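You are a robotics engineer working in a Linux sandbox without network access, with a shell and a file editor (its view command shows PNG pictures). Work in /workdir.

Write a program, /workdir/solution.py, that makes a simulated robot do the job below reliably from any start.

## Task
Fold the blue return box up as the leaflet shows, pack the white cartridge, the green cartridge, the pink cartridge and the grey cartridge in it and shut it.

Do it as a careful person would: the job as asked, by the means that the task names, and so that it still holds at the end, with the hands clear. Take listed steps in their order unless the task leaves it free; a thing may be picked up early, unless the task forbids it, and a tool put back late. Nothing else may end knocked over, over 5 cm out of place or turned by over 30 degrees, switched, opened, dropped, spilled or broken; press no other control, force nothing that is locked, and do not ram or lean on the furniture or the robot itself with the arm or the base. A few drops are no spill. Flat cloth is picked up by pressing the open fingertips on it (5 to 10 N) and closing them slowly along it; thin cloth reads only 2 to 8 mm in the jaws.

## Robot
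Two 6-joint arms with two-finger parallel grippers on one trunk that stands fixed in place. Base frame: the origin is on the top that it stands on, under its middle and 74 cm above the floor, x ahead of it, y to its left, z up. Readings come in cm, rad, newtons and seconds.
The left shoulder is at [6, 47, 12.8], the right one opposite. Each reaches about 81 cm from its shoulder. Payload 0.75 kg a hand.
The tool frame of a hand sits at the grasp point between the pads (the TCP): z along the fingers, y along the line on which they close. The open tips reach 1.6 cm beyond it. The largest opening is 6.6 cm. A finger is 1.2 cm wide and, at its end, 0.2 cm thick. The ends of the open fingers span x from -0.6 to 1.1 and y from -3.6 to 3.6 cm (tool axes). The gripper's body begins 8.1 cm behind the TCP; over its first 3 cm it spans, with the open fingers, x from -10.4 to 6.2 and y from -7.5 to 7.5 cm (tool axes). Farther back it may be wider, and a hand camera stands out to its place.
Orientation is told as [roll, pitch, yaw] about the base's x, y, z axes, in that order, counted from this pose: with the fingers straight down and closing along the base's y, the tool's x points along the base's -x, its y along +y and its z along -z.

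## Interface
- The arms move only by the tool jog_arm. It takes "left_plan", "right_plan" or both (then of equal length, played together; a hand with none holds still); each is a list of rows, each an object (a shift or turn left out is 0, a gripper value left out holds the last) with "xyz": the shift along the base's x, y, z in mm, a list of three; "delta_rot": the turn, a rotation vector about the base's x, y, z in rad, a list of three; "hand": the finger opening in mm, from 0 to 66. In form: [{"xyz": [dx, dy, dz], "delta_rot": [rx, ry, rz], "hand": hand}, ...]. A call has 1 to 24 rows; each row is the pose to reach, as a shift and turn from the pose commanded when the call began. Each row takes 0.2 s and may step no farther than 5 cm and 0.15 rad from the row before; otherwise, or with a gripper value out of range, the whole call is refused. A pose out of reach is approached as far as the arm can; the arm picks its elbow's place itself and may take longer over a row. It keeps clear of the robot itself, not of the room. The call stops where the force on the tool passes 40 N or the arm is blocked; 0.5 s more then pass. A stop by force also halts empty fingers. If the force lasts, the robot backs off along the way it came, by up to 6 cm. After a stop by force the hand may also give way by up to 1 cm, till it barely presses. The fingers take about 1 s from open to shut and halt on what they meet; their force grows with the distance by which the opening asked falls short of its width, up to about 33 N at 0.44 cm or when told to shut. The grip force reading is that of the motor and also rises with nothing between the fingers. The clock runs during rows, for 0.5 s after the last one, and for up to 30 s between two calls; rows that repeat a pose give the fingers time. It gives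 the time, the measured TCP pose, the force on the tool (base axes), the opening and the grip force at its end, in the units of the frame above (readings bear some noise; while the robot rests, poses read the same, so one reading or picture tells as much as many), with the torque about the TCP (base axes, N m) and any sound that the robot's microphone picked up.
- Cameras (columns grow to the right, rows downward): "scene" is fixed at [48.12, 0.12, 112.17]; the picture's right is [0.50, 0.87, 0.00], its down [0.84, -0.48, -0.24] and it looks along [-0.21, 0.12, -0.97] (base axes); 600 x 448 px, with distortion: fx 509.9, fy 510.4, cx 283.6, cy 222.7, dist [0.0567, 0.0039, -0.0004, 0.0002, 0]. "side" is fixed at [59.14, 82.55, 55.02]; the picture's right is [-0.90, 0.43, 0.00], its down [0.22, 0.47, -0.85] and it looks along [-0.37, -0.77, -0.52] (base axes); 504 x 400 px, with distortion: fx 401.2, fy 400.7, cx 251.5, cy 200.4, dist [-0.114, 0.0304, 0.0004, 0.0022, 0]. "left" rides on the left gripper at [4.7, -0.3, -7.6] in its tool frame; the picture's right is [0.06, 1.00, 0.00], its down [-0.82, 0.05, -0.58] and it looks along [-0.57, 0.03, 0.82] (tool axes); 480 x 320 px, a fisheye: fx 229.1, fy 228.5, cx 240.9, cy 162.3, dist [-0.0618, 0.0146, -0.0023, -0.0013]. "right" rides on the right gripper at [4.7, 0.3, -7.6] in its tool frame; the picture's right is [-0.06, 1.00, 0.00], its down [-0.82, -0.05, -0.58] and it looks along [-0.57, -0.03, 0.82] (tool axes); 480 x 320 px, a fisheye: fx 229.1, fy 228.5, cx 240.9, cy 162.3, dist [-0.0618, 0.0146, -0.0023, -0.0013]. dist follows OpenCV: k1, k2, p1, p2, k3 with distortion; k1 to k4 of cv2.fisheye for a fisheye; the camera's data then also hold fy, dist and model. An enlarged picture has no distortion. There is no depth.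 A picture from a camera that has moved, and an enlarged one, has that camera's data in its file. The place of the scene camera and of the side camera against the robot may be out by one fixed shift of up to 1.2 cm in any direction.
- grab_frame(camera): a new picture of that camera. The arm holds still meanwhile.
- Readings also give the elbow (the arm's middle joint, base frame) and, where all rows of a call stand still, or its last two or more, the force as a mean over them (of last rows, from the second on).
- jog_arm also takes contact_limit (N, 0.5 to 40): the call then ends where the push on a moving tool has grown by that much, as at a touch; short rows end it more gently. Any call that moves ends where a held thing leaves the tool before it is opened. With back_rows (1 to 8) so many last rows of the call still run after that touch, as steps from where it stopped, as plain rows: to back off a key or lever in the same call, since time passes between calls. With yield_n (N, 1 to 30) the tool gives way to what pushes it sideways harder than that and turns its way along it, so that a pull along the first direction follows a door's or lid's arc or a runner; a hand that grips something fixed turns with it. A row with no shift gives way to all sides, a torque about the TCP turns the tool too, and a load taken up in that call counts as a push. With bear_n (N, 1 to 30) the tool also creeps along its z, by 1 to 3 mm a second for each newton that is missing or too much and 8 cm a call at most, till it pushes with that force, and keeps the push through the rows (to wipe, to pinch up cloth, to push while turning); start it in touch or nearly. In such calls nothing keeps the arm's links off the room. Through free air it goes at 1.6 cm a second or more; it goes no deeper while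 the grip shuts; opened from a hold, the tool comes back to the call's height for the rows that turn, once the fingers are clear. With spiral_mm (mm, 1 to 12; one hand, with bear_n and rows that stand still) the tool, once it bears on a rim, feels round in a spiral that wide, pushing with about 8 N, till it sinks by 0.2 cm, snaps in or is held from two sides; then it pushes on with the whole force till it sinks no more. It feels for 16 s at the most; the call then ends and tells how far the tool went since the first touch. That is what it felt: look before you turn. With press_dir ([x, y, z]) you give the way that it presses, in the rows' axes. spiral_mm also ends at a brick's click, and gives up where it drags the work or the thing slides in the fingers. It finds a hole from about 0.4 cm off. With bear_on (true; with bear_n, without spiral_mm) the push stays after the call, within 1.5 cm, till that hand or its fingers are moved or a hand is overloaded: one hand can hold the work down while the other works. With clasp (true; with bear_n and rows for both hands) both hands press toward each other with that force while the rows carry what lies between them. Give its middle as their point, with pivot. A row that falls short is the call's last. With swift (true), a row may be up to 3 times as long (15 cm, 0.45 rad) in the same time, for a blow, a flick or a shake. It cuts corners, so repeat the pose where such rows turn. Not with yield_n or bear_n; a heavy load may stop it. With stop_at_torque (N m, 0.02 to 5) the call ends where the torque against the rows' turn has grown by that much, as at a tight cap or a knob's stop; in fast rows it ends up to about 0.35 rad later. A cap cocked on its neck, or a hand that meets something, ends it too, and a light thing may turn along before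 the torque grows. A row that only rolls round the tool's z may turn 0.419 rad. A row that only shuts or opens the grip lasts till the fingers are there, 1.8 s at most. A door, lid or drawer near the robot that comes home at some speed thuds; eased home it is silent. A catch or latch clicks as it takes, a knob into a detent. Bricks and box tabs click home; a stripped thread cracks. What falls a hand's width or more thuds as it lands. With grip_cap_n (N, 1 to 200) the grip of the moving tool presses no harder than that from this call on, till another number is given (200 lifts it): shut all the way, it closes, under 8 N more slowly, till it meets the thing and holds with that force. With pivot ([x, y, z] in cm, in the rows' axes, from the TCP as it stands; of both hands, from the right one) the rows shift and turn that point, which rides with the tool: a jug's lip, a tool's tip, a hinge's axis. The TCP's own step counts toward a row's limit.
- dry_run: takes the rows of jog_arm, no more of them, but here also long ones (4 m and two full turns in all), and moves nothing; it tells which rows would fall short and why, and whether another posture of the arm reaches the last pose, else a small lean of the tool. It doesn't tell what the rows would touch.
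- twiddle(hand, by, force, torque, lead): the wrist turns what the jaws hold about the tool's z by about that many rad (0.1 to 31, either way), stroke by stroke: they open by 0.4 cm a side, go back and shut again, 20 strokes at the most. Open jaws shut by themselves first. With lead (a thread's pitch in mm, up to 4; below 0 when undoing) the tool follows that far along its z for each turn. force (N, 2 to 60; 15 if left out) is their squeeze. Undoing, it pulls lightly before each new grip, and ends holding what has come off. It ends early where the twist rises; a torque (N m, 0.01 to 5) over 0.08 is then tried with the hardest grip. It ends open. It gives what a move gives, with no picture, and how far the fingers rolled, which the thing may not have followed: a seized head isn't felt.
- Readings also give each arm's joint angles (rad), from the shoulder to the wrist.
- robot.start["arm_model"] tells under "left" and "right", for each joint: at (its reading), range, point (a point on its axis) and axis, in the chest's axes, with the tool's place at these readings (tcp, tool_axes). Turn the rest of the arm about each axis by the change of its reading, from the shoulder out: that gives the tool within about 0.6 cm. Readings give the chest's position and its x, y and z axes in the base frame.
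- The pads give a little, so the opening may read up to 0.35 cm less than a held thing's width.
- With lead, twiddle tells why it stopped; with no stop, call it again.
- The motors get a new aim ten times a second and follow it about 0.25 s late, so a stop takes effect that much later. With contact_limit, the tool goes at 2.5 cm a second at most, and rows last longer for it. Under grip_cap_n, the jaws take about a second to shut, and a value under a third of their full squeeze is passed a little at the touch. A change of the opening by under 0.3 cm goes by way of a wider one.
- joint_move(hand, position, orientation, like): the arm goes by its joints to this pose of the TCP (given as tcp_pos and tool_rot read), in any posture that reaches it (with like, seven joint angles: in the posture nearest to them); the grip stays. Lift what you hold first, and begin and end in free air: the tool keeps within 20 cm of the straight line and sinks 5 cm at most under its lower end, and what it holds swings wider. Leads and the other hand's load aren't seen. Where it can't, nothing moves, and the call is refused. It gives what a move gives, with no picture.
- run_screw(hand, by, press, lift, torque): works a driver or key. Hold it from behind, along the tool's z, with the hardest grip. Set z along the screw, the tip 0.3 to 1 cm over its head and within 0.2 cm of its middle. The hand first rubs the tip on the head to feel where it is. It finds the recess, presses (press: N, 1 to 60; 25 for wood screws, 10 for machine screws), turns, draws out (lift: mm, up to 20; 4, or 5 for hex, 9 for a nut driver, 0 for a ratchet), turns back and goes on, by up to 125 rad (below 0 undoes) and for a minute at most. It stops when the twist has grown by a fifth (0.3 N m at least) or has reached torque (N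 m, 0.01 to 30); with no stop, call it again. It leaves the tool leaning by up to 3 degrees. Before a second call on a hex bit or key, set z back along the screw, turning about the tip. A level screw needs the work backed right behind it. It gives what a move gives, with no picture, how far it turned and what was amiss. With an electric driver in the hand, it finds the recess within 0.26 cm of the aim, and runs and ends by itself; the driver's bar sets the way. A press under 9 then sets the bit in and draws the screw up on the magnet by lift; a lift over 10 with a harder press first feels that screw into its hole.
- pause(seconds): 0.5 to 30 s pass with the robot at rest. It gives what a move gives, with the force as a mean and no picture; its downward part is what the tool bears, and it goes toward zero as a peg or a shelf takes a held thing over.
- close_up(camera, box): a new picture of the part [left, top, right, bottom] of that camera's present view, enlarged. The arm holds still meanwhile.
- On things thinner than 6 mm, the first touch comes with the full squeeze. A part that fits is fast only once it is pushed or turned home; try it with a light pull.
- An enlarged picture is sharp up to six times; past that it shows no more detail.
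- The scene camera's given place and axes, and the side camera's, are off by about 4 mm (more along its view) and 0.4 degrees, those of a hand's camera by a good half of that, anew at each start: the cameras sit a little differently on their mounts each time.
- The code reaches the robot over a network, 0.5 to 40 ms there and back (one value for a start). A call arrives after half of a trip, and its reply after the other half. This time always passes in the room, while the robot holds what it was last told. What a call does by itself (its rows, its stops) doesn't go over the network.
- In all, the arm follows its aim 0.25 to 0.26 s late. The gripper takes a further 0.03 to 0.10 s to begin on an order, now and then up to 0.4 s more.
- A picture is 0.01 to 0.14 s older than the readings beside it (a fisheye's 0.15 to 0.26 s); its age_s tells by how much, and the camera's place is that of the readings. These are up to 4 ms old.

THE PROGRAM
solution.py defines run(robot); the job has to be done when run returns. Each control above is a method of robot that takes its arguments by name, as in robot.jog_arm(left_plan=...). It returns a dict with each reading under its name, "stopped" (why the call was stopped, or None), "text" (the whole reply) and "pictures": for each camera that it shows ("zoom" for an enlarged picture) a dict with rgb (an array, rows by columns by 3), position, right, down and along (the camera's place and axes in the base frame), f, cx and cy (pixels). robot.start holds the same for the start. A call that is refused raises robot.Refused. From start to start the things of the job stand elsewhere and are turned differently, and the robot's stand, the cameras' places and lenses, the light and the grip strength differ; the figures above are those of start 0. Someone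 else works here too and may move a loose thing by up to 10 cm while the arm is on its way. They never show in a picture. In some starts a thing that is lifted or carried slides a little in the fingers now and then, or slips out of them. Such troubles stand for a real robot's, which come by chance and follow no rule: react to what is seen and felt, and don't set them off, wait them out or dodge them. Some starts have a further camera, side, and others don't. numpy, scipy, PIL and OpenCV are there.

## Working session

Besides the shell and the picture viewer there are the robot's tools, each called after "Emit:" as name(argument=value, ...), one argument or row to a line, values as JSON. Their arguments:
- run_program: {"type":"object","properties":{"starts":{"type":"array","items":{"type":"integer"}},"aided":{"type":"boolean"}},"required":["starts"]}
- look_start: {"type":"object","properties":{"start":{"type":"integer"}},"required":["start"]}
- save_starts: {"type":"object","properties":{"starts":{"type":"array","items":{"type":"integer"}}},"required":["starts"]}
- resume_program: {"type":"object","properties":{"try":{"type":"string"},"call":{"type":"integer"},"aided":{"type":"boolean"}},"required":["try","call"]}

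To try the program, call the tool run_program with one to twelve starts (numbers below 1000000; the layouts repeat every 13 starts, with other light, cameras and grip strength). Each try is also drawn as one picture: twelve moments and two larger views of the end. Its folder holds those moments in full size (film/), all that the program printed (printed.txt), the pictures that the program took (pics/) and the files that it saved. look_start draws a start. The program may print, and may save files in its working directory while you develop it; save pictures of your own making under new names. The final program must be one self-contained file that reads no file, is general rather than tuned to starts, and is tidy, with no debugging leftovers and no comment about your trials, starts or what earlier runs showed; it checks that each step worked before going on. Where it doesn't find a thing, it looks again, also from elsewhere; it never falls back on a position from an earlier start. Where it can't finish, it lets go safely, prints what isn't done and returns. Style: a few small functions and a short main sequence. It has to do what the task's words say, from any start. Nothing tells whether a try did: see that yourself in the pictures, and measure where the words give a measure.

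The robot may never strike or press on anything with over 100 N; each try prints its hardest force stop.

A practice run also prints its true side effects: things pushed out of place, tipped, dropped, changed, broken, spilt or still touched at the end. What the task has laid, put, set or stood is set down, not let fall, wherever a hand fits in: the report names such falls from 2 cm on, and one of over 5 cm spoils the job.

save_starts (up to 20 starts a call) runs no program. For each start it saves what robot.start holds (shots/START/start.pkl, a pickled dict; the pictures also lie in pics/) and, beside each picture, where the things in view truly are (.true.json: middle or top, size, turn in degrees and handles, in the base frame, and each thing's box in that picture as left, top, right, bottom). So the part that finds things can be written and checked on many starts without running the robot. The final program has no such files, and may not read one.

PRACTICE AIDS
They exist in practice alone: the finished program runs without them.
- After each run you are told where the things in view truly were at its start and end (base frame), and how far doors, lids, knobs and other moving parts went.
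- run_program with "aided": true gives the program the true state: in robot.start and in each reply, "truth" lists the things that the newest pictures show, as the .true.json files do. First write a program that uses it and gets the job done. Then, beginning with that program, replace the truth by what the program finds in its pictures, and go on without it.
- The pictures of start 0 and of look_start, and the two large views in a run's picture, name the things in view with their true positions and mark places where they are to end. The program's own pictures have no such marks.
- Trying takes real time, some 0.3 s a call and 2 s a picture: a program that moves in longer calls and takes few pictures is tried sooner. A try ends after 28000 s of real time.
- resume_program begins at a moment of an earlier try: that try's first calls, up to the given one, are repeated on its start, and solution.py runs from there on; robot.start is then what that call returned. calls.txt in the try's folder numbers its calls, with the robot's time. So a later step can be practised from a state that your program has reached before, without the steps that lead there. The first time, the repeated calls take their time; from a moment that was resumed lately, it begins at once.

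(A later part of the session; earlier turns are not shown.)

```bash
cd /workdir/dev/n; cat 1_arms.py; cat 4_main.py; cat dbg.py; cat mk.sh
```

```text
"""Folds the blue return box, packs the four cartridges in it and shuts it. Lengths are in cm."""
import re
from collections import namedtuple
from functools import cached_property, partial
from itertools import compress, product, starmap

import cv2
import numpy as np
from scipy.ndimage import maximum_filter1d
from scipy.optimize import least_squares
from scipy.spatial.transform import Rotation

X, Y, Z = np.eye(3)
DOWN = [0, 0, -1]
LEFT, RIGHT = SIDES = ("left", "right")
SHOULDER = {LEFT: np.array([6, 47, 12.8]), RIGHT: np.array([6, -47, 12.8])}
UPPER_ARM, FOREARM, WRIST, ELBOW_CRANK = 30.6, 30.0, 20.0, .1974
GIVE = 6e-5  # how far an arm gives, per newton and squared reach
TIP, OPEN = 1.6, 6.6
HANGING = np.diag([-1., 1, -1])


class Failed(Exception):
    """A step did not come off."""


def check(condition, trouble):
    if not condition:
        raise Failed(trouble)


# ---------------------------------------------------------------- poses: (position, tool axes)

def unit(v):
    return np.asarray(v, float) / (np.linalg.norm(v, axis=-1, keepdims=True) + 1e-12)


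def rot(v):
    return Rotation.from_rotvec(v).as_matrix()


def rotvec(R):
    return Rotation.from_matrix(R).as_rotvec()


def slope(toward, degrees):
    """The direction that dips by so many degrees below a level one."""
    return np.cos(np.radians(degrees)) * toward - np.sin(np.radians(degrees)) * Z


def aimed(along, mount):
    """Tool axes with the fingers along the first direction and the gripper's bulky side toward the second."""
    z = unit(along)
    x = -unit(mount - z * (z @ mount))
    return np.column_stack([x, np.cross(z, x), z])


def tip_at(point, R, gap=0., finger=-Z):
    """The pose that puts a fingertip (the one on the given side, by default the lower) on a point."""
    side = np.sign(np.round(R[:, 1] @ finger, 1))
    return point - R @ [.25, side * gap / 2, TIP], R


def shifted(pose, by):
    return pose[0] + by, pose[1]


def backed(pose, by):
    return shifted(pose, -by * pose[1][:, 2])


def twisted(pose, twist):
    return pose[0] + twist[:3], rot(twist[3:]) @ pose[1]


def between(a, b):
    """The twist that leads from one pose to another."""
    return np.r_[b[0] - a[0], rotvec(b[1] @ a[1].T)]


def line(a, b, step=3., rows=1):
    """Poses from a (left out) to b."""
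    twist = between(a, b)
    count = int(np.ceil(max(rows, np.linalg.norm(twist[:3]) / step, np.linalg.norm(twist[3:]) / .1)))
    return [twisted(a, twist * k / count) for k in range(1, count + 1)]


# ---------------------------------------------------------------- the arms

def joints(side, pose, raised):
    """The joints' angles at a pose, the wrist bent up (raised) or down, and the tool's twist for a turn of each."""
    p, R = pose
    shoulder, wrist = SHOULDER[side], p - WRIST * R[:, 2]
    d = wrist - shoulder
    out = unit([d[0], d[1], 0])
    far = min(np.linalg.norm(d), UPPER_ARM + FOREARM - .01)
    lift = np.arctan2(d[2], d @ out) + np.arccos((UPPER_ARM**2 + far**2 - FOREARM**2) / (2 * UPPER_ARM * far))
    bend = np.arccos((UPPER_ARM**2 + FOREARM**2 - far**2) / (2 * UPPER_ARM * FOREARM))
    elbow = shoulder + UPPER_ARM * (np.cos(lift) * out + np.sin(lift) * Z)
    along, across = -np.cos(lift + bend) * out - np.sin(lift + bend) * Z, np.cross(Z, out)
    below, way, mirror = np.cross(across, along), -1 if raised else 1, -1 if side == LEFT else 1
    pitch = way * np.arccos(np.clip(R[:, 2] @ along, -1, 1))
    swivel = np.arctan2(way * R[:, 2] @ across, way * R[:, 2] @ below)
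    x = rot(along * swivel) @ rot(across * pitch) @ below
    roll = np.arctan2(np.cross(x, R[:, 0]) @ R[:, 2], x @ R[:, 0])
    angles = [mirror * np.arctan2(d[1], d[0]), np.pi / 2 - lift - ELBOW_CRANK, np.pi - bend + ELBOW_CRANK,
              mirror * swivel, pitch, mirror * roll]
    axes = np.array([mirror * Z, across, across, mirror * along, rot(along * swivel) @ across, mirror * R[:, 2]])
    points = np.array([shoulder, shoulder, elbow, wrist, wrist, wrist])
    return np.array(angles), np.hstack([np.cross(axes, p - points), axes]).T


class Arm:
    """One arm's true pose and aim, with allowances for its joints' offsets, sag and friction."""

    def __init__(self, side, reading):
        self.side = side
        self.errors = np.zeros(15)  # six joints' offsets, the shift of its foot, the shift and turn of its camera
        self.sag, self.drag, self.adrift = np.zeros(6), np.zeros(3), False
        self.read(reading)
        self.aim = self.sent = self.pose

    def read(self, reading):
        turn = Rotation.from_euler("xyz", reading[self.side + "_tool_rot"]).as_matrix()
        self.told = np.array(reading[self.side + "_tcp_pos"]), turn @ HANGING
        self.raised = reading[self.side + "_joint angles"][5] < 0
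        self.gap, self.force = reading[self.side + "_finger_gap"], reading[self.side + "_finger_force"]

    def error(self, pose, raised):
        """The twist from where the tool is read to where it is."""
        return joints(self.side, pose, raised)[1] @ self.errors[:6] + np.r_[self.errors[6:9], 0, 0, 0]

    @property
    def pose(self):
        return twisted(self.told, self.error(self.told, self.raised))

    @property
    def lag(self):
        return self.pose[0] - self.aim[0]

    def lead(self, pose):
        """The twist by which a command has to lead this pose, apart from the sag."""
        reach = np.linalg.norm((backed(pose, 10)[0] - SHOULDER[self.side])[:2])
        friction = joints(self.side, pose, self.raised)[1][:, :3] @ (self.drag * [.0035, .00033 * reach, .007])
        return friction - self.error(pose, self.raised)

    def command(self, pose):
        """The pose to ask for so that the tool gets from its last aim to this one."""
        turn = joints(self.side, pose, self.raised)[0] - joints(self.side, self.aim, self.raised)[0]
        self.drag = np.clip(self.drag + turn[:3] / .002, -1, 1)
        self.aim = pose
        return twisted(pose, self.sag + self.lead(pose))

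    def guess(self, press=0):
        """After the robot has changed its command by itself: aims at the present pose, or below it if it presses."""
        self.aim = shifted(self.pose, -GIVE * press * np.sum((self.pose[0] - SHOULDER[self.side])[:2]**2) * Z)
        self.sent, self.adrift = self.command(self.aim), True

    def learn(self):
        """In free air: takes the present pose as the aim and keeps what it lags behind the command."""
        if self.adrift:
            self.guess()
        self.aim, self.adrift = self.pose, False
        self.sag = between(self.aim, self.sent) - self.lead(self.aim)

    def rows(self, path):
        """Rows for jog_arm that lead through the poses."""
        rows, start = [], self.sent
        for pose in path:
            step = between(self.sent, self.command(pose))
            excess = max(1, np.linalg.norm(step[:3]) / 4.9, np.linalg.norm(step[3:]) / .148)
            self.sent = twisted(self.sent, step / excess)
            twist = between(start, self.sent)
            rows.append({"xyz": (10 * twist[:3]).tolist(), "delta_rot": twist[3:].tolist()})
        return rows


class Bot:
    """The robot's moves, in true poses."""

    def __init__(self, robot):
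        self.robot = robot
        self.arms = {side: Arm(side, robot.start) for side in SIDES}
        self.clicked, self.short = False, False

    def call(self, name, **args):
        reply = getattr(self.robot, name)(**args)
        self.clicked |= "click" in reply["text"]
        if "left_tcp_pos" in reply:
            for arm in self.arms.values():
                arm.read(reply)
            self.short = "out of reach" in reply["text"]
        return reply

    def play(self, paths, gaps=None, **options):
        """Runs the hands through lists of poses; returns why it ended early, if it did."""
        done, count = 0, max(map(len, paths.values()))
        while done < count:
            part = range(done, min(done + 24, count))
            plans = {side + "_plan": self.arms[side].rows([path[min(k, len(path) - 1)] for k in part])
                     for side, path in paths.items()}
            for side, gap in (gaps or {}).items():
                for row, k in zip(plans[side + "_plan"], part):
                    row["hand"] = 10. * np.broadcast_to(gap, count)[k]
            stopped = self.call("jog_arm", **plans, **options)["stopped"]
            for arm in map(self.arms.get, paths):
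                if stopped:
                    arm.sent, arm.aim, arm.adrift = arm.told, arm.pose, False
                elif self.short or "bear_n" in options:
                    arm.guess(options.get("bear_n", 0))
            if stopped and "passed its limit" in stopped:
                for side in set(SIDES) - set(paths):
                    self.arms[side].guess()
            if stopped and "held thing left" in stopped:
                done += int(re.search(r"row (\d+)", stopped)[1])
            elif stopped or self.short:
                return stopped or "out of reach"
            else:
                done = part.stop
        return None

    def move(self, side, poses, gap=None, step=3.):
        """Straight lines through the poses."""
        path = [self.arms[side].aim]
        for pose in poses:
            path += line(path[-1], pose, step)
        return self.play({side: path[1:]}, None if gap is None else {side: gap})

    def shift(self, side, *shifts, gap=None, step=3.):
        """Straight lines through shifts from where the hand is."""
        return self.move(side, [shifted(self.arms[side].aim, by) for by in shifts], gap, step)

    def follow(self, side, keys, pose):
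        """Runs through the poses given by rows of key values, the last of which is the opening."""
        values = np.concatenate([np.linspace(a, b, 5)[1:] for a, b in zip(keys, keys[1:])])
        return self.play({side: [pose(*value) for value in values]}, {side: values[:, -1]})

    def grip(self, side, gap=0., force=200):
        self.play({side: [self.arms[side].aim] * 6}, {side: gap}, grip_cap_n=force)
        return self.arms[side].gap

    def bear(self, side, force, rows=7, **options):
        """Lets the hand down on what is under it."""
        return self.play({side: [self.arms[side].aim] * rows}, bear_n=force, press_dir=DOWN, **options)

    def try_swing(self, side, pose, raised=False):
        """By the joints, through free air; returns whether the robot found a way."""
        arm = self.arms[side]
        p, R = goal = twisted(pose, -arm.error(pose, raised))
        before, after = joints(side, arm.told, arm.raised)[0], joints(side, goal, raised)[0]
        try:
            self.call("joint_move", hand=side, position=p.tolist(), like=np.insert(after, 2, 0).tolist(),
                      orientation=Rotation.from_matrix(R @ HANGING).as_euler("xyz").tolist())
        except self.robot.Refused:
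            return False
        arm.sent, arm.drag, arm.adrift = goal, np.sign(after - before)[:3], False
        arm.learn()
        return True

    def park(self, side):
        self.try_swing(side, (SHOULDER[side] * [0, .94, 0] + [26, 0, 26], aimed(-Z, X)))

    def swing(self, side, pose, raised=False):
        if not self.try_swing(side, pose, raised):
            self.park(side)
            check(self.try_swing(side, pose, raised), f"the {side} arm finds no way")

    def settle(self, side):
        """In free air: makes up for what the tool still lacks of its aim."""
        arm = self.arms[side]
        goal = arm.aim
        for _ in range(4):
            arm.learn()
            if np.linalg.norm(goal[0] - arm.pose[0]) < .12 or self.short:
                return
            self.play({side: [goal] * 2})
        arm.learn()


def run(robot):
    bot = Worker(robot)
    steps = {"laying the blank out": partial(attempt, get_ready), "the front and back walls": fold_walls,
             "the left end wall": fold_left_end, "the right end wall": fold_right_end, "packing": pack,
             "the lid's wings": fold_wings, "shutting the lid": shut}
    try:
        for name in list(steps):
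            steps[name](bot)
            del steps[name]
    except (Failed, robot.Refused) as trouble:
        print(f"Stopped: {trouble}. Not done: {', '.join(steps)}.")
    for side in SIDES:
        let_go(bot, side)


# ================================================================ DEBUG
import pickle, functools, traceback, copy
np.set_printoptions(precision=2, suppress=True, linewidth=200)
D = {"n": 0, "truth": {}, "off": np.zeros(3), "looks": [], "states": {}, "depth": 0}
NAMES = {"front wall": "front", "back wall": "back", "lid": "lid", "tuck flap": "tuck"}
for _s, _e in (("left", -1), ("right", 1)):
    for _a, _b in (("outer wall", "outer"), ("wall top", "top"), ("inner wall", "inner"), ("front ear", "front ear"), ("back ear", "back ear"), ("lid wing", "wing")):
        NAMES[_s + " " + _a] = (_b, _e)
def short(k): return k[0].upper() if isinstance(k, str) else "".join(w[0] for w in k[0].split()) + "+-"[k[1] < 0]
def log(*a): print(D["n"], *a, file=open("log.txt", "a"))
_call = Bot.call
def dbg_call(s, name, **kw):
    D["n"] += 1
    try: r = _call(s, name, **kw)
    except Exception as e:
        log("REFUSED", name, str(e)[:150]); raise
    for t in r.get("truth") or []: D["truth"][t["name"].replace("blue return box ", "")] = t | {"n": D["n"]}
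    if "left_tcp_pos" in r: D["last"] = r
    if name in ("jog_arm", "joint_move", "pause"):
        for l in r.get("text", "").split("\n"):
            if l.strip() and not re.match(r"t:|left_|right_|chest|(left|right) joints allow|stops so far", l): log("  !", l[:170])
    return r
Bot.call = dbg_call
def true_state(since):
    T = {k: t for k, t in D["truth"].items() if t["n"] > since}
    t = T.get("blue return box")
    return (np.array([*t["centre"][:2], t["yaw"]]) if t else None), {NAMES[k]: t["now"] for k, t in T.items() if k in NAMES and "now" in t}, (t or {}).get("tilt")
_measure = measure
def measure(views, *a):
    b = _measure(views, *a); D["sup"] = support(views, b); return b
_sv, _hv, _look = Worker.scene_view, Worker.hand_view, Worker.look
def sv(s, *a, **k):
    v = _sv(s, *a, **k); D.setdefault("views", []).append(v); return v
def hv(s, *a, **k):
    v = _hv(s, *a, **k); D.setdefault("views", []).append(v); return v
def pack_view(v): return ({k: (cv2.imencode(".png", x)[1] if k == "rgb" else x) for k, x in v.picture.items()}, v.eye, v.axes)
def look(s, *sides, unsure=()):
    n0, before = D["n"], s.box; D["views"] = []
    r = _look(s, *sides, unsure=unsure)
    place, folds, tilt = true_state(n0)
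    if place is not None and not s.box.folds and not s.arms[LEFT].errors.any(): D["off"] = (s.box.place - place) * [1, 1, 0]
    err = "" if place is None else f"err {(s.box.place - place - D['off']).round(1)}" + (f" tilt {tilt}" if tilt else "")
    sup = D["sup"]; err += f" SUP {sup}" * (sup < 90) + f" MOVED {r:.1f}" * int(r > 2)
    log("   look", "".join(x[0] for x in sides), s.box.place.round(1), err, " ".join(f"{short(k)}={v:.0f}" + (f"/{folds[k]:.0f}" if k in folds else "") for k, v in s.box.folds.items()),
        " ".join(f"{short(k)}=/{v:.0f}" for k, v in folds.items() if k not in s.box.folds and abs(v) > 3))
    pickle.dump({"n": D["n"], "step": D.get("step"), "views": [pack_view(v) for v in D["views"]], "before": (before.place, before.folds), "after": (s.box.place, s.box.folds), "unsure": unsure,
                 "truth": (place, folds), "off": D["off"]}, open("looks.pkl", "ab"))
    return r
Worker.scene_view, Worker.hand_view, Worker.look = sv, hv, look
_grip, _bear, _play = Bot.grip, Bot.bear, Bot.play
def state(s, h):
    a = s.arms[h]; b = s.box
    return f"{h[0]} tip {((a.pose[0] + a.pose[1] @ [.25, 0, TIP] - b.origin) @ b.R).round(1)} F {np.round(D['last'][h + '_ft_force'])} gap {a.gap}"
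def peek(s, *hands):
    n0 = D["n"]; s.call("grab_frame", camera="scene"); place, folds, tilt = true_state(n0)
    ch = {k: v for k, v in folds.items() if abs(v - D.setdefault("seen", {}).get(k, 0)) > 1.5}; D["seen"].update(ch)
    log("     peek", "" if place is None else (place + D["off"] - s.box.place).round(1), tilt or "", *[state(s, h) for h in hands], " ".join(f"{short(k)}={v:.0f}" for k, v in ch.items()))
def tell(s, h, tag=""):
    n0 = D["n"]; s.call("grab_frame", camera="scene"); s.call("grab_frame", camera=h); place, folds, tilt = true_state(n0); e = END[h]
    f = lambda *ks: "/".join("-" if folds.get(k) is None else f"{folds[k]:.0f}" for k in ks)
    log("  tell", tag, state(s, h), "f", D["last"][h + "_finger_force"], f"tilt {tilt}" if tilt else "", "" if place is None else (place + D["off"] - s.box.place).round(1),
        "oti", f(*[(k, e) for k in ("outer", "top", "inner")]), "FB", f("front", "back"), "wL", "/".join(str(folds.get(k, "-")) for k in (("wing", e), "lid")), "ears", f(("front ear", e), ("back ear", e)), "CLICK" * s.clicked)
def grip_(s, h, gap=0., force=200):
    r = _grip(s, h, gap, force); gap = round(gap, 2); log("   grip", gap, state(s, h)); return r
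def bear_(s, h, f, *a, **k):
    r = _bear(s, h, f, *a, **k); log("   bear", f, state(s, h)); return r
def play_(s, paths, *a, **k):
    r = _play(s, paths, *a, **k)
    if any(D.get("step", "").startswith(x) for x in PEEK.split()) and max(map(len, paths.values())) > 2: peek(s, *(SIDES if 'tuck' in D['step'] else paths))
    if any(D.get("step", "").startswith(x) for x in TELL.split()) and max(map(len, paths.values())) > 2 and len(paths) == 1: tell(s, *paths)
    for h in paths:
        e = s.arms[h].pose[0] - paths[h][-1][0]
        if np.linalg.norm(e) > 1. and "bear_n" not in k: log("   lag", (e @ s.box.R).round(1), state(s, h))
    return r
Bot.grip, Bot.bear, Bot.play = grip_, bear_, play_
def snap(bot):
    arms = {h: {k: v for k, v in vars(a).items()} for h, a in bot.arms.items()}
    D["states"][D["n"]] = copy.deepcopy({"arms": arms, "box": (bot.box.place, bot.box.folds) if bot.box else None, "off": D["off"],
                                         "more": {k: v for k, v in vars(bot).items() if k not in ("robot", "arms", "box", "scene")}})
    pickle.dump(D["states"], open("state.pkl", "wb"))
def traced(f):
    @functools.wraps(f)
    def g(bot, *a, **k):
        outer = D.get("step", "")
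        D["step"] = f.__name__ + str([x if isinstance(x, (str, int, float)) else x.top[:2].round(1).tolist() if hasattr(x, 'top') else '.' for x in a]); snap(bot)
        log(">>", D["step"], "t", round(D.get("last", {}).get("t", 0)))
        try: return f(bot, *a, **k)
        except Failed as e:
            log("FAILED", f.__name__, e); raise
        finally: snap(bot); D["step"] = outer
    return g
for _n in STEPS.split():
    if _n in globals(): globals()[_n] = traced(globals()[_n])
_run = run
def resumed(robot):
    bot = Worker(robot); D["n"], st = pickle.loads(RESUME); D["last"] = robot.start
    for h, a in bot.arms.items(): vars(a).update(st["arms"][h])
    bot.box = Box(*st["box"][0], st["box"][1]); D["off"] = st["off"]; vars(bot).update(st["more"]); bot.scene_view()
    return bot
def run(robot):
    try:
        if RESUME: rest(resumed(robot))
        else: _run(robot)
    except Failed as e: print("FAILED", D["n"], D.get("step"), e)
    except Exception: print(traceback.format_exc()[-700:])
    print("calls", D["n"])
def tuck_state(s, tag=""):
    n0 = D["n"]; s.call("grab_frame", camera="scene"); s.call("grab_frame", camera=LEFT); s.call("grab_frame", camera=RIGHT); place, folds, tilt = true_state(n0)
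    b = Box(*(place + D["off"]), s.box.folds | folds); h, S, N = lid_axes(b, lean(b)); f = np.radians(b.folds["tuck"])
    tip = lambda side: s.arms[side].pose[0] + s.arms[side].pose[1] @ [.25, 0, TIP]
    r, l = tip(RIGHT) - h - 13 * S, tip(LEFT) - h
    log("  tuck", tag, b.place.round(1), f"tilt {tilt}", "B L T F", *[round(b.folds[k]) for k in ("back", "lid", "tuck", "front")], "r,off", np.round([r @ (np.cos(f) * S + np.sin(f) * N), r @ (np.sin(f) * S - np.cos(f) * N)], 1),
        "pinch", np.round([l @ b.U, l @ S, l @ N], 1), "lagL", (s.arms[LEFT].lag @ b.R).round(1), "lagR", (s.arms[RIGHT].lag @ b.R).round(1))

_ts = Bot.try_swing
def ts_(s, h, pose, raised=False):
    r = _ts(s, h, pose, raised)
    if r and s.arms[h].raised != raised: log("   BRANCH", h, joints(h, pose, raised)[0])
    return r
Bot.try_swing = ts_
_play2 = Bot.play
def play2(s, paths, *a, **k):
    was = {h: s.arms[h].raised for h in paths}
    r = _play2(s, paths, *a, **k)
    for h in paths:
        q = np.array([joints(h, p, was[h])[0] for p in paths[h]])
        if s.arms[h].raised != was[h] or np.abs(q[:, [3, 5]]).max() > 2.95 or np.abs(q[:, 4]).min() < .12:
            log("   JOINT", h, was[h], s.arms[h].raised, np.abs(q[:, [3, 5]]).max(0), np.abs(q[:, 4]).min().round(2))
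    return r
Bot.play = play2

_follow = Bot.follow
def follow_(s, side, keys, pose):
    if not any(D.get("step", "").startswith(x) for x in TELL.split()) or len(keys) < 5: return _follow(s, side, keys, pose)
    for part in (keys[:2], keys[1:4], keys[3:6], keys[5:]):
        if len(part) > 1 and (r := _follow(s, side, part, pose)): return r
Bot.follow = follow_
if STOP: globals()[STOP] = lambda bot: check(False, "stop")

_play3 = Bot.play
def play3(s, paths, *a, **k):
    ease = D.get("step", "").startswith("ease")
    if ease and "e0" not in D: D["e0"] = s.arms[RIGHT].pose
    r = _play3(s, paths, *a, **k)
    if ease:
        n0 = D["n"]; s.call("grab_frame", camera="scene"); place, folds, tilt = true_state(n0); t = between(D["e0"], s.arms[RIGHT].pose)
        if "back" not in folds: s.scene_view(s.box.rim()[0], 7); place, folds, tilt = true_state(n0)
        log("  ease", (t[:3] @ s.box.R).round(2), "roll", np.degrees(t[3:] @ s.box.U).round(1), "FB", folds.get("front"), folds.get("back"))
    return r
Bot.play = play3
#!/bin/bash
# mk.sh [clean] | [R=run_startS:call] mk.sh 'statements of rest(bot)'
cd /workdir/dev/n; cat [1-9]_*.py > ../../solution.py
if [ "$1" != clean ]; then
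python3 - "$1" <<'P' >> ../../solution.py
import os,glob,pickle,sys,re
src=''.join(open(f).read() for f in sorted(glob.glob('[3-9]_*.py')))
names=[n for n in re.findall(r'^def (\w+)\(bot',src,re.M) if n not in ("let_go","back_finger",'approach','pry','park','attempt')]
print('\nSTEPS =',repr(' '.join(names)))
print('STOP =',repr(os.environ.get('STOP','')));print('PEEK =',repr(os.environ.get('P','')));print('TELL =',repr(os.environ.get('T','')))
r=os.environ.get('R')
if r:
    run,call=r.split(':'); d=glob.glob(f'/workdir/runs/{run}')[0]; S=pickle.load(open(d+'/state.pkl','rb'))
    print('RESUME =',pickle.dumps((int(call),S[int(call)])))
    print('def rest(bot):\n'+''.join('    '+l+'\n' for l in sys.argv[1].split('\n')))
else: print('RESUME = None')
P
cat dbg.py >> ../../solution.py; fi
python3 -m py_compile ../../solution.py
```

```bash
cd /workdir/dev/n; sed -n 352,445p 3_steps.py
```

```text
    bot.settle(RIGHT)
    bot.move(RIGHT, [pose(box, 3.6, 7.9)])
    bot.bear(RIGHT, 2)
    start = bot.arms[RIGHT].aim
    bot.play({RIGHT: line(start, shifted(start, -4.5 * box.V - .9 * Z), .35)}, bear_n=3, press_dir=DOWN)
    bot.bear(RIGHT, 7, bear_on=True)
    bot.look(unsure=[within("back", 60, 94)])
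    if bot.box.folds["back"] < 84:
        bot.shift(RIGHT, 3 * Z)
        raise Failed("the back wall is not upright")
    bot.expect({"back": 90})


def ease_back_wall(bot):
    """Pulled home, the back wall leans in over the end flap's way: the right hand, still pressing, lets it out a little."""
    arm, box = bot.arms[RIGHT], bot.box

    def front_finger():
        p, R = arm.pose
        return (p - 3.3 * R[:, 1] * np.sign(R[:, 1] @ box.V)) @ box.R
    start = front_finger()
    for _ in range(10):
        _, back, up = front_finger() - start
        if back > .35 and up < .06:
            break
        p, R = arm.aim
        pose = p + .1 * (back < .35) * box.V, rot(.017 * (up > .06) * box.U) @ R
        bot.play({RIGHT: [pose] * 3}, bear_n=7, press_dir=DOWN, bear_on=True)


def crease_ears(bot, side):
    """Presses each ear of an end flat against its wall, so that it springs back to square."""
    end, walls = END[side], list(WALL)[::-1]

    def pose(box, wall, u, v, z=3.3):
        return tip_at(box(end * u, wall * v, z), aimed(slope(box.V, 55 if wall > 0 else 90), -box.V))
    approach(bot, side, lambda box: pose(box, -1, 15.5, 1.5, 10), 0, via=5 * Z + 3 * end * Y)
    for reach in 5.3, 5.9, 6.4:
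        box = bot.box
        for wall in walls:
            bot.move(side, [pose(box, wall, 15.5, 1.5, 12), pose(box, wall, 15.5, 1.5, 8)])
            bot.settle(side)
            way = (15.5, 1.5), (10.5, 2.4), (8.3, 3.3), (7, 4.4), (6.6, reach), (6.7, 3.5), (6.7, 2.5, 9), (6.7, 2.5, 12)
            bot.move(side, [pose(box, wall, *point) for point in way], step=1.2)
        bot.move(side, [pose(box, 1, 20, -2, 14)])
        bot.expect(ears(end, 90))
        bot.look(side, unsure=[*unsure_ears(end), within(("outer", end), 0, 45, 3)])
        walls = [wall for wall in walls if bot.box.folds[WALL[wall] + " ear", end] < 85]
        if not walls:
            return
    check(least_ear(bot.box, end) > 78, "an ear does not stay in")


def nudge_wing(bot):
    """Pushes the lid's left wing back a little: on the upright back wall it is just in the end flap's way."""
    R = aimed(slope(bot.box.V, 55), -bot.box.V)
    bot.move(LEFT, [tip_at(bot.box(13.5, 3, 15), R)], 0)
    bot.settle(LEFT)
    bot.move(LEFT, [tip_at(bot.box(13.5, v, z), R) for v, z in ((5, 14.5), (7, 14.5), (4, 14.5))], step=.7)
    bot.move(LEFT, [tip_at(bot.box(20, -2, 15), R)])


def roll_end(bot, side):
    """Stands an end's outer wall up, rolls its inner wall over the ears, and drives its tabs into the base."""
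    end, arm = END[side], bot.arms[side]
    if bot.box.folds["outer", end] < 40:
        attempt(lift_end, bot, side)
    low = np.clip(6.3 * np.sin(np.radians(bot.box.folds["outer", end])) - 1, 1.4, 3.4)
    keys = [(26, low, 40, 5.5), (20, low, 38, 5.5), (16.3, low, 36, 5.5), (14, 3.7, 35, 5.5), (11.5, 3.7, 35, 5.5),
            (11.4, 3.7, 55, 4.6), (11.9, 4.5, 75, 4.2), (12, 4.3, 85, 3.9), (11.9, 3.6, 90, 4), (12, 3.4, 97, 3.8),
            (12.4, 2.9, 103, 3.5), (12.15, 2.6, 103, 2.5)]
    box = approach(bot, side, lambda box: at_end(box, side, *keys[0]), 5.5, via=6 * Z)
    if not any(bot.follow(side, pair, lambda *key: at_end(box, side, *key)) or np.linalg.norm(arm.lag) > 1.6
               for pair in zip(keys, keys[1:])):
        bot.grip(side)
        bot.grip(side, 0, 12)  # leaning, the jaws press the wall's foot to the ears and leave its top free to sink
        bot.bear(side, 18, 10)
    bot.move(side, [arm.pose])
    bot.grip(side, min(arm.gap + 3, OPEN))
    bot.move(side, [at_end(box, side, 13.2, 10, 90, 4.5)])
    bot.move(side, [at_end(box, side, 20, 13, 50, OPEN), at_end(box, side, 25, 7, 36, OPEN)], OPEN)
    check(look_at_flap(bot, side, (90, 180)) > 80 or bot.clicked, "the end wall springs open")
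    press_end(bot, side, -1, 14)
    bot.move(side, [on_end(bot.box, side, 10, -1, 9), on_end(bot.box, side, 15, -1, 12)], step=1.5)
    if not bot.clicked:
        bot.move(side, [at_end(box, side, 20, 13, 50, OPEN), at_end(box, side, 25, 7, 36, OPEN)], OPEN)
        look_at_flap(bot, side, (90, 180))
        raise Failed("the end wall's tabs have not clicked home")
    bot.expect(flap(end, 90, 180) | ears(end, 90))


def on_end(box, side, u, v, z):
    return tip_at(box(END[side] * u, v, z), aimed(slope(-END[side] * box.U, 35), -box.V))
```

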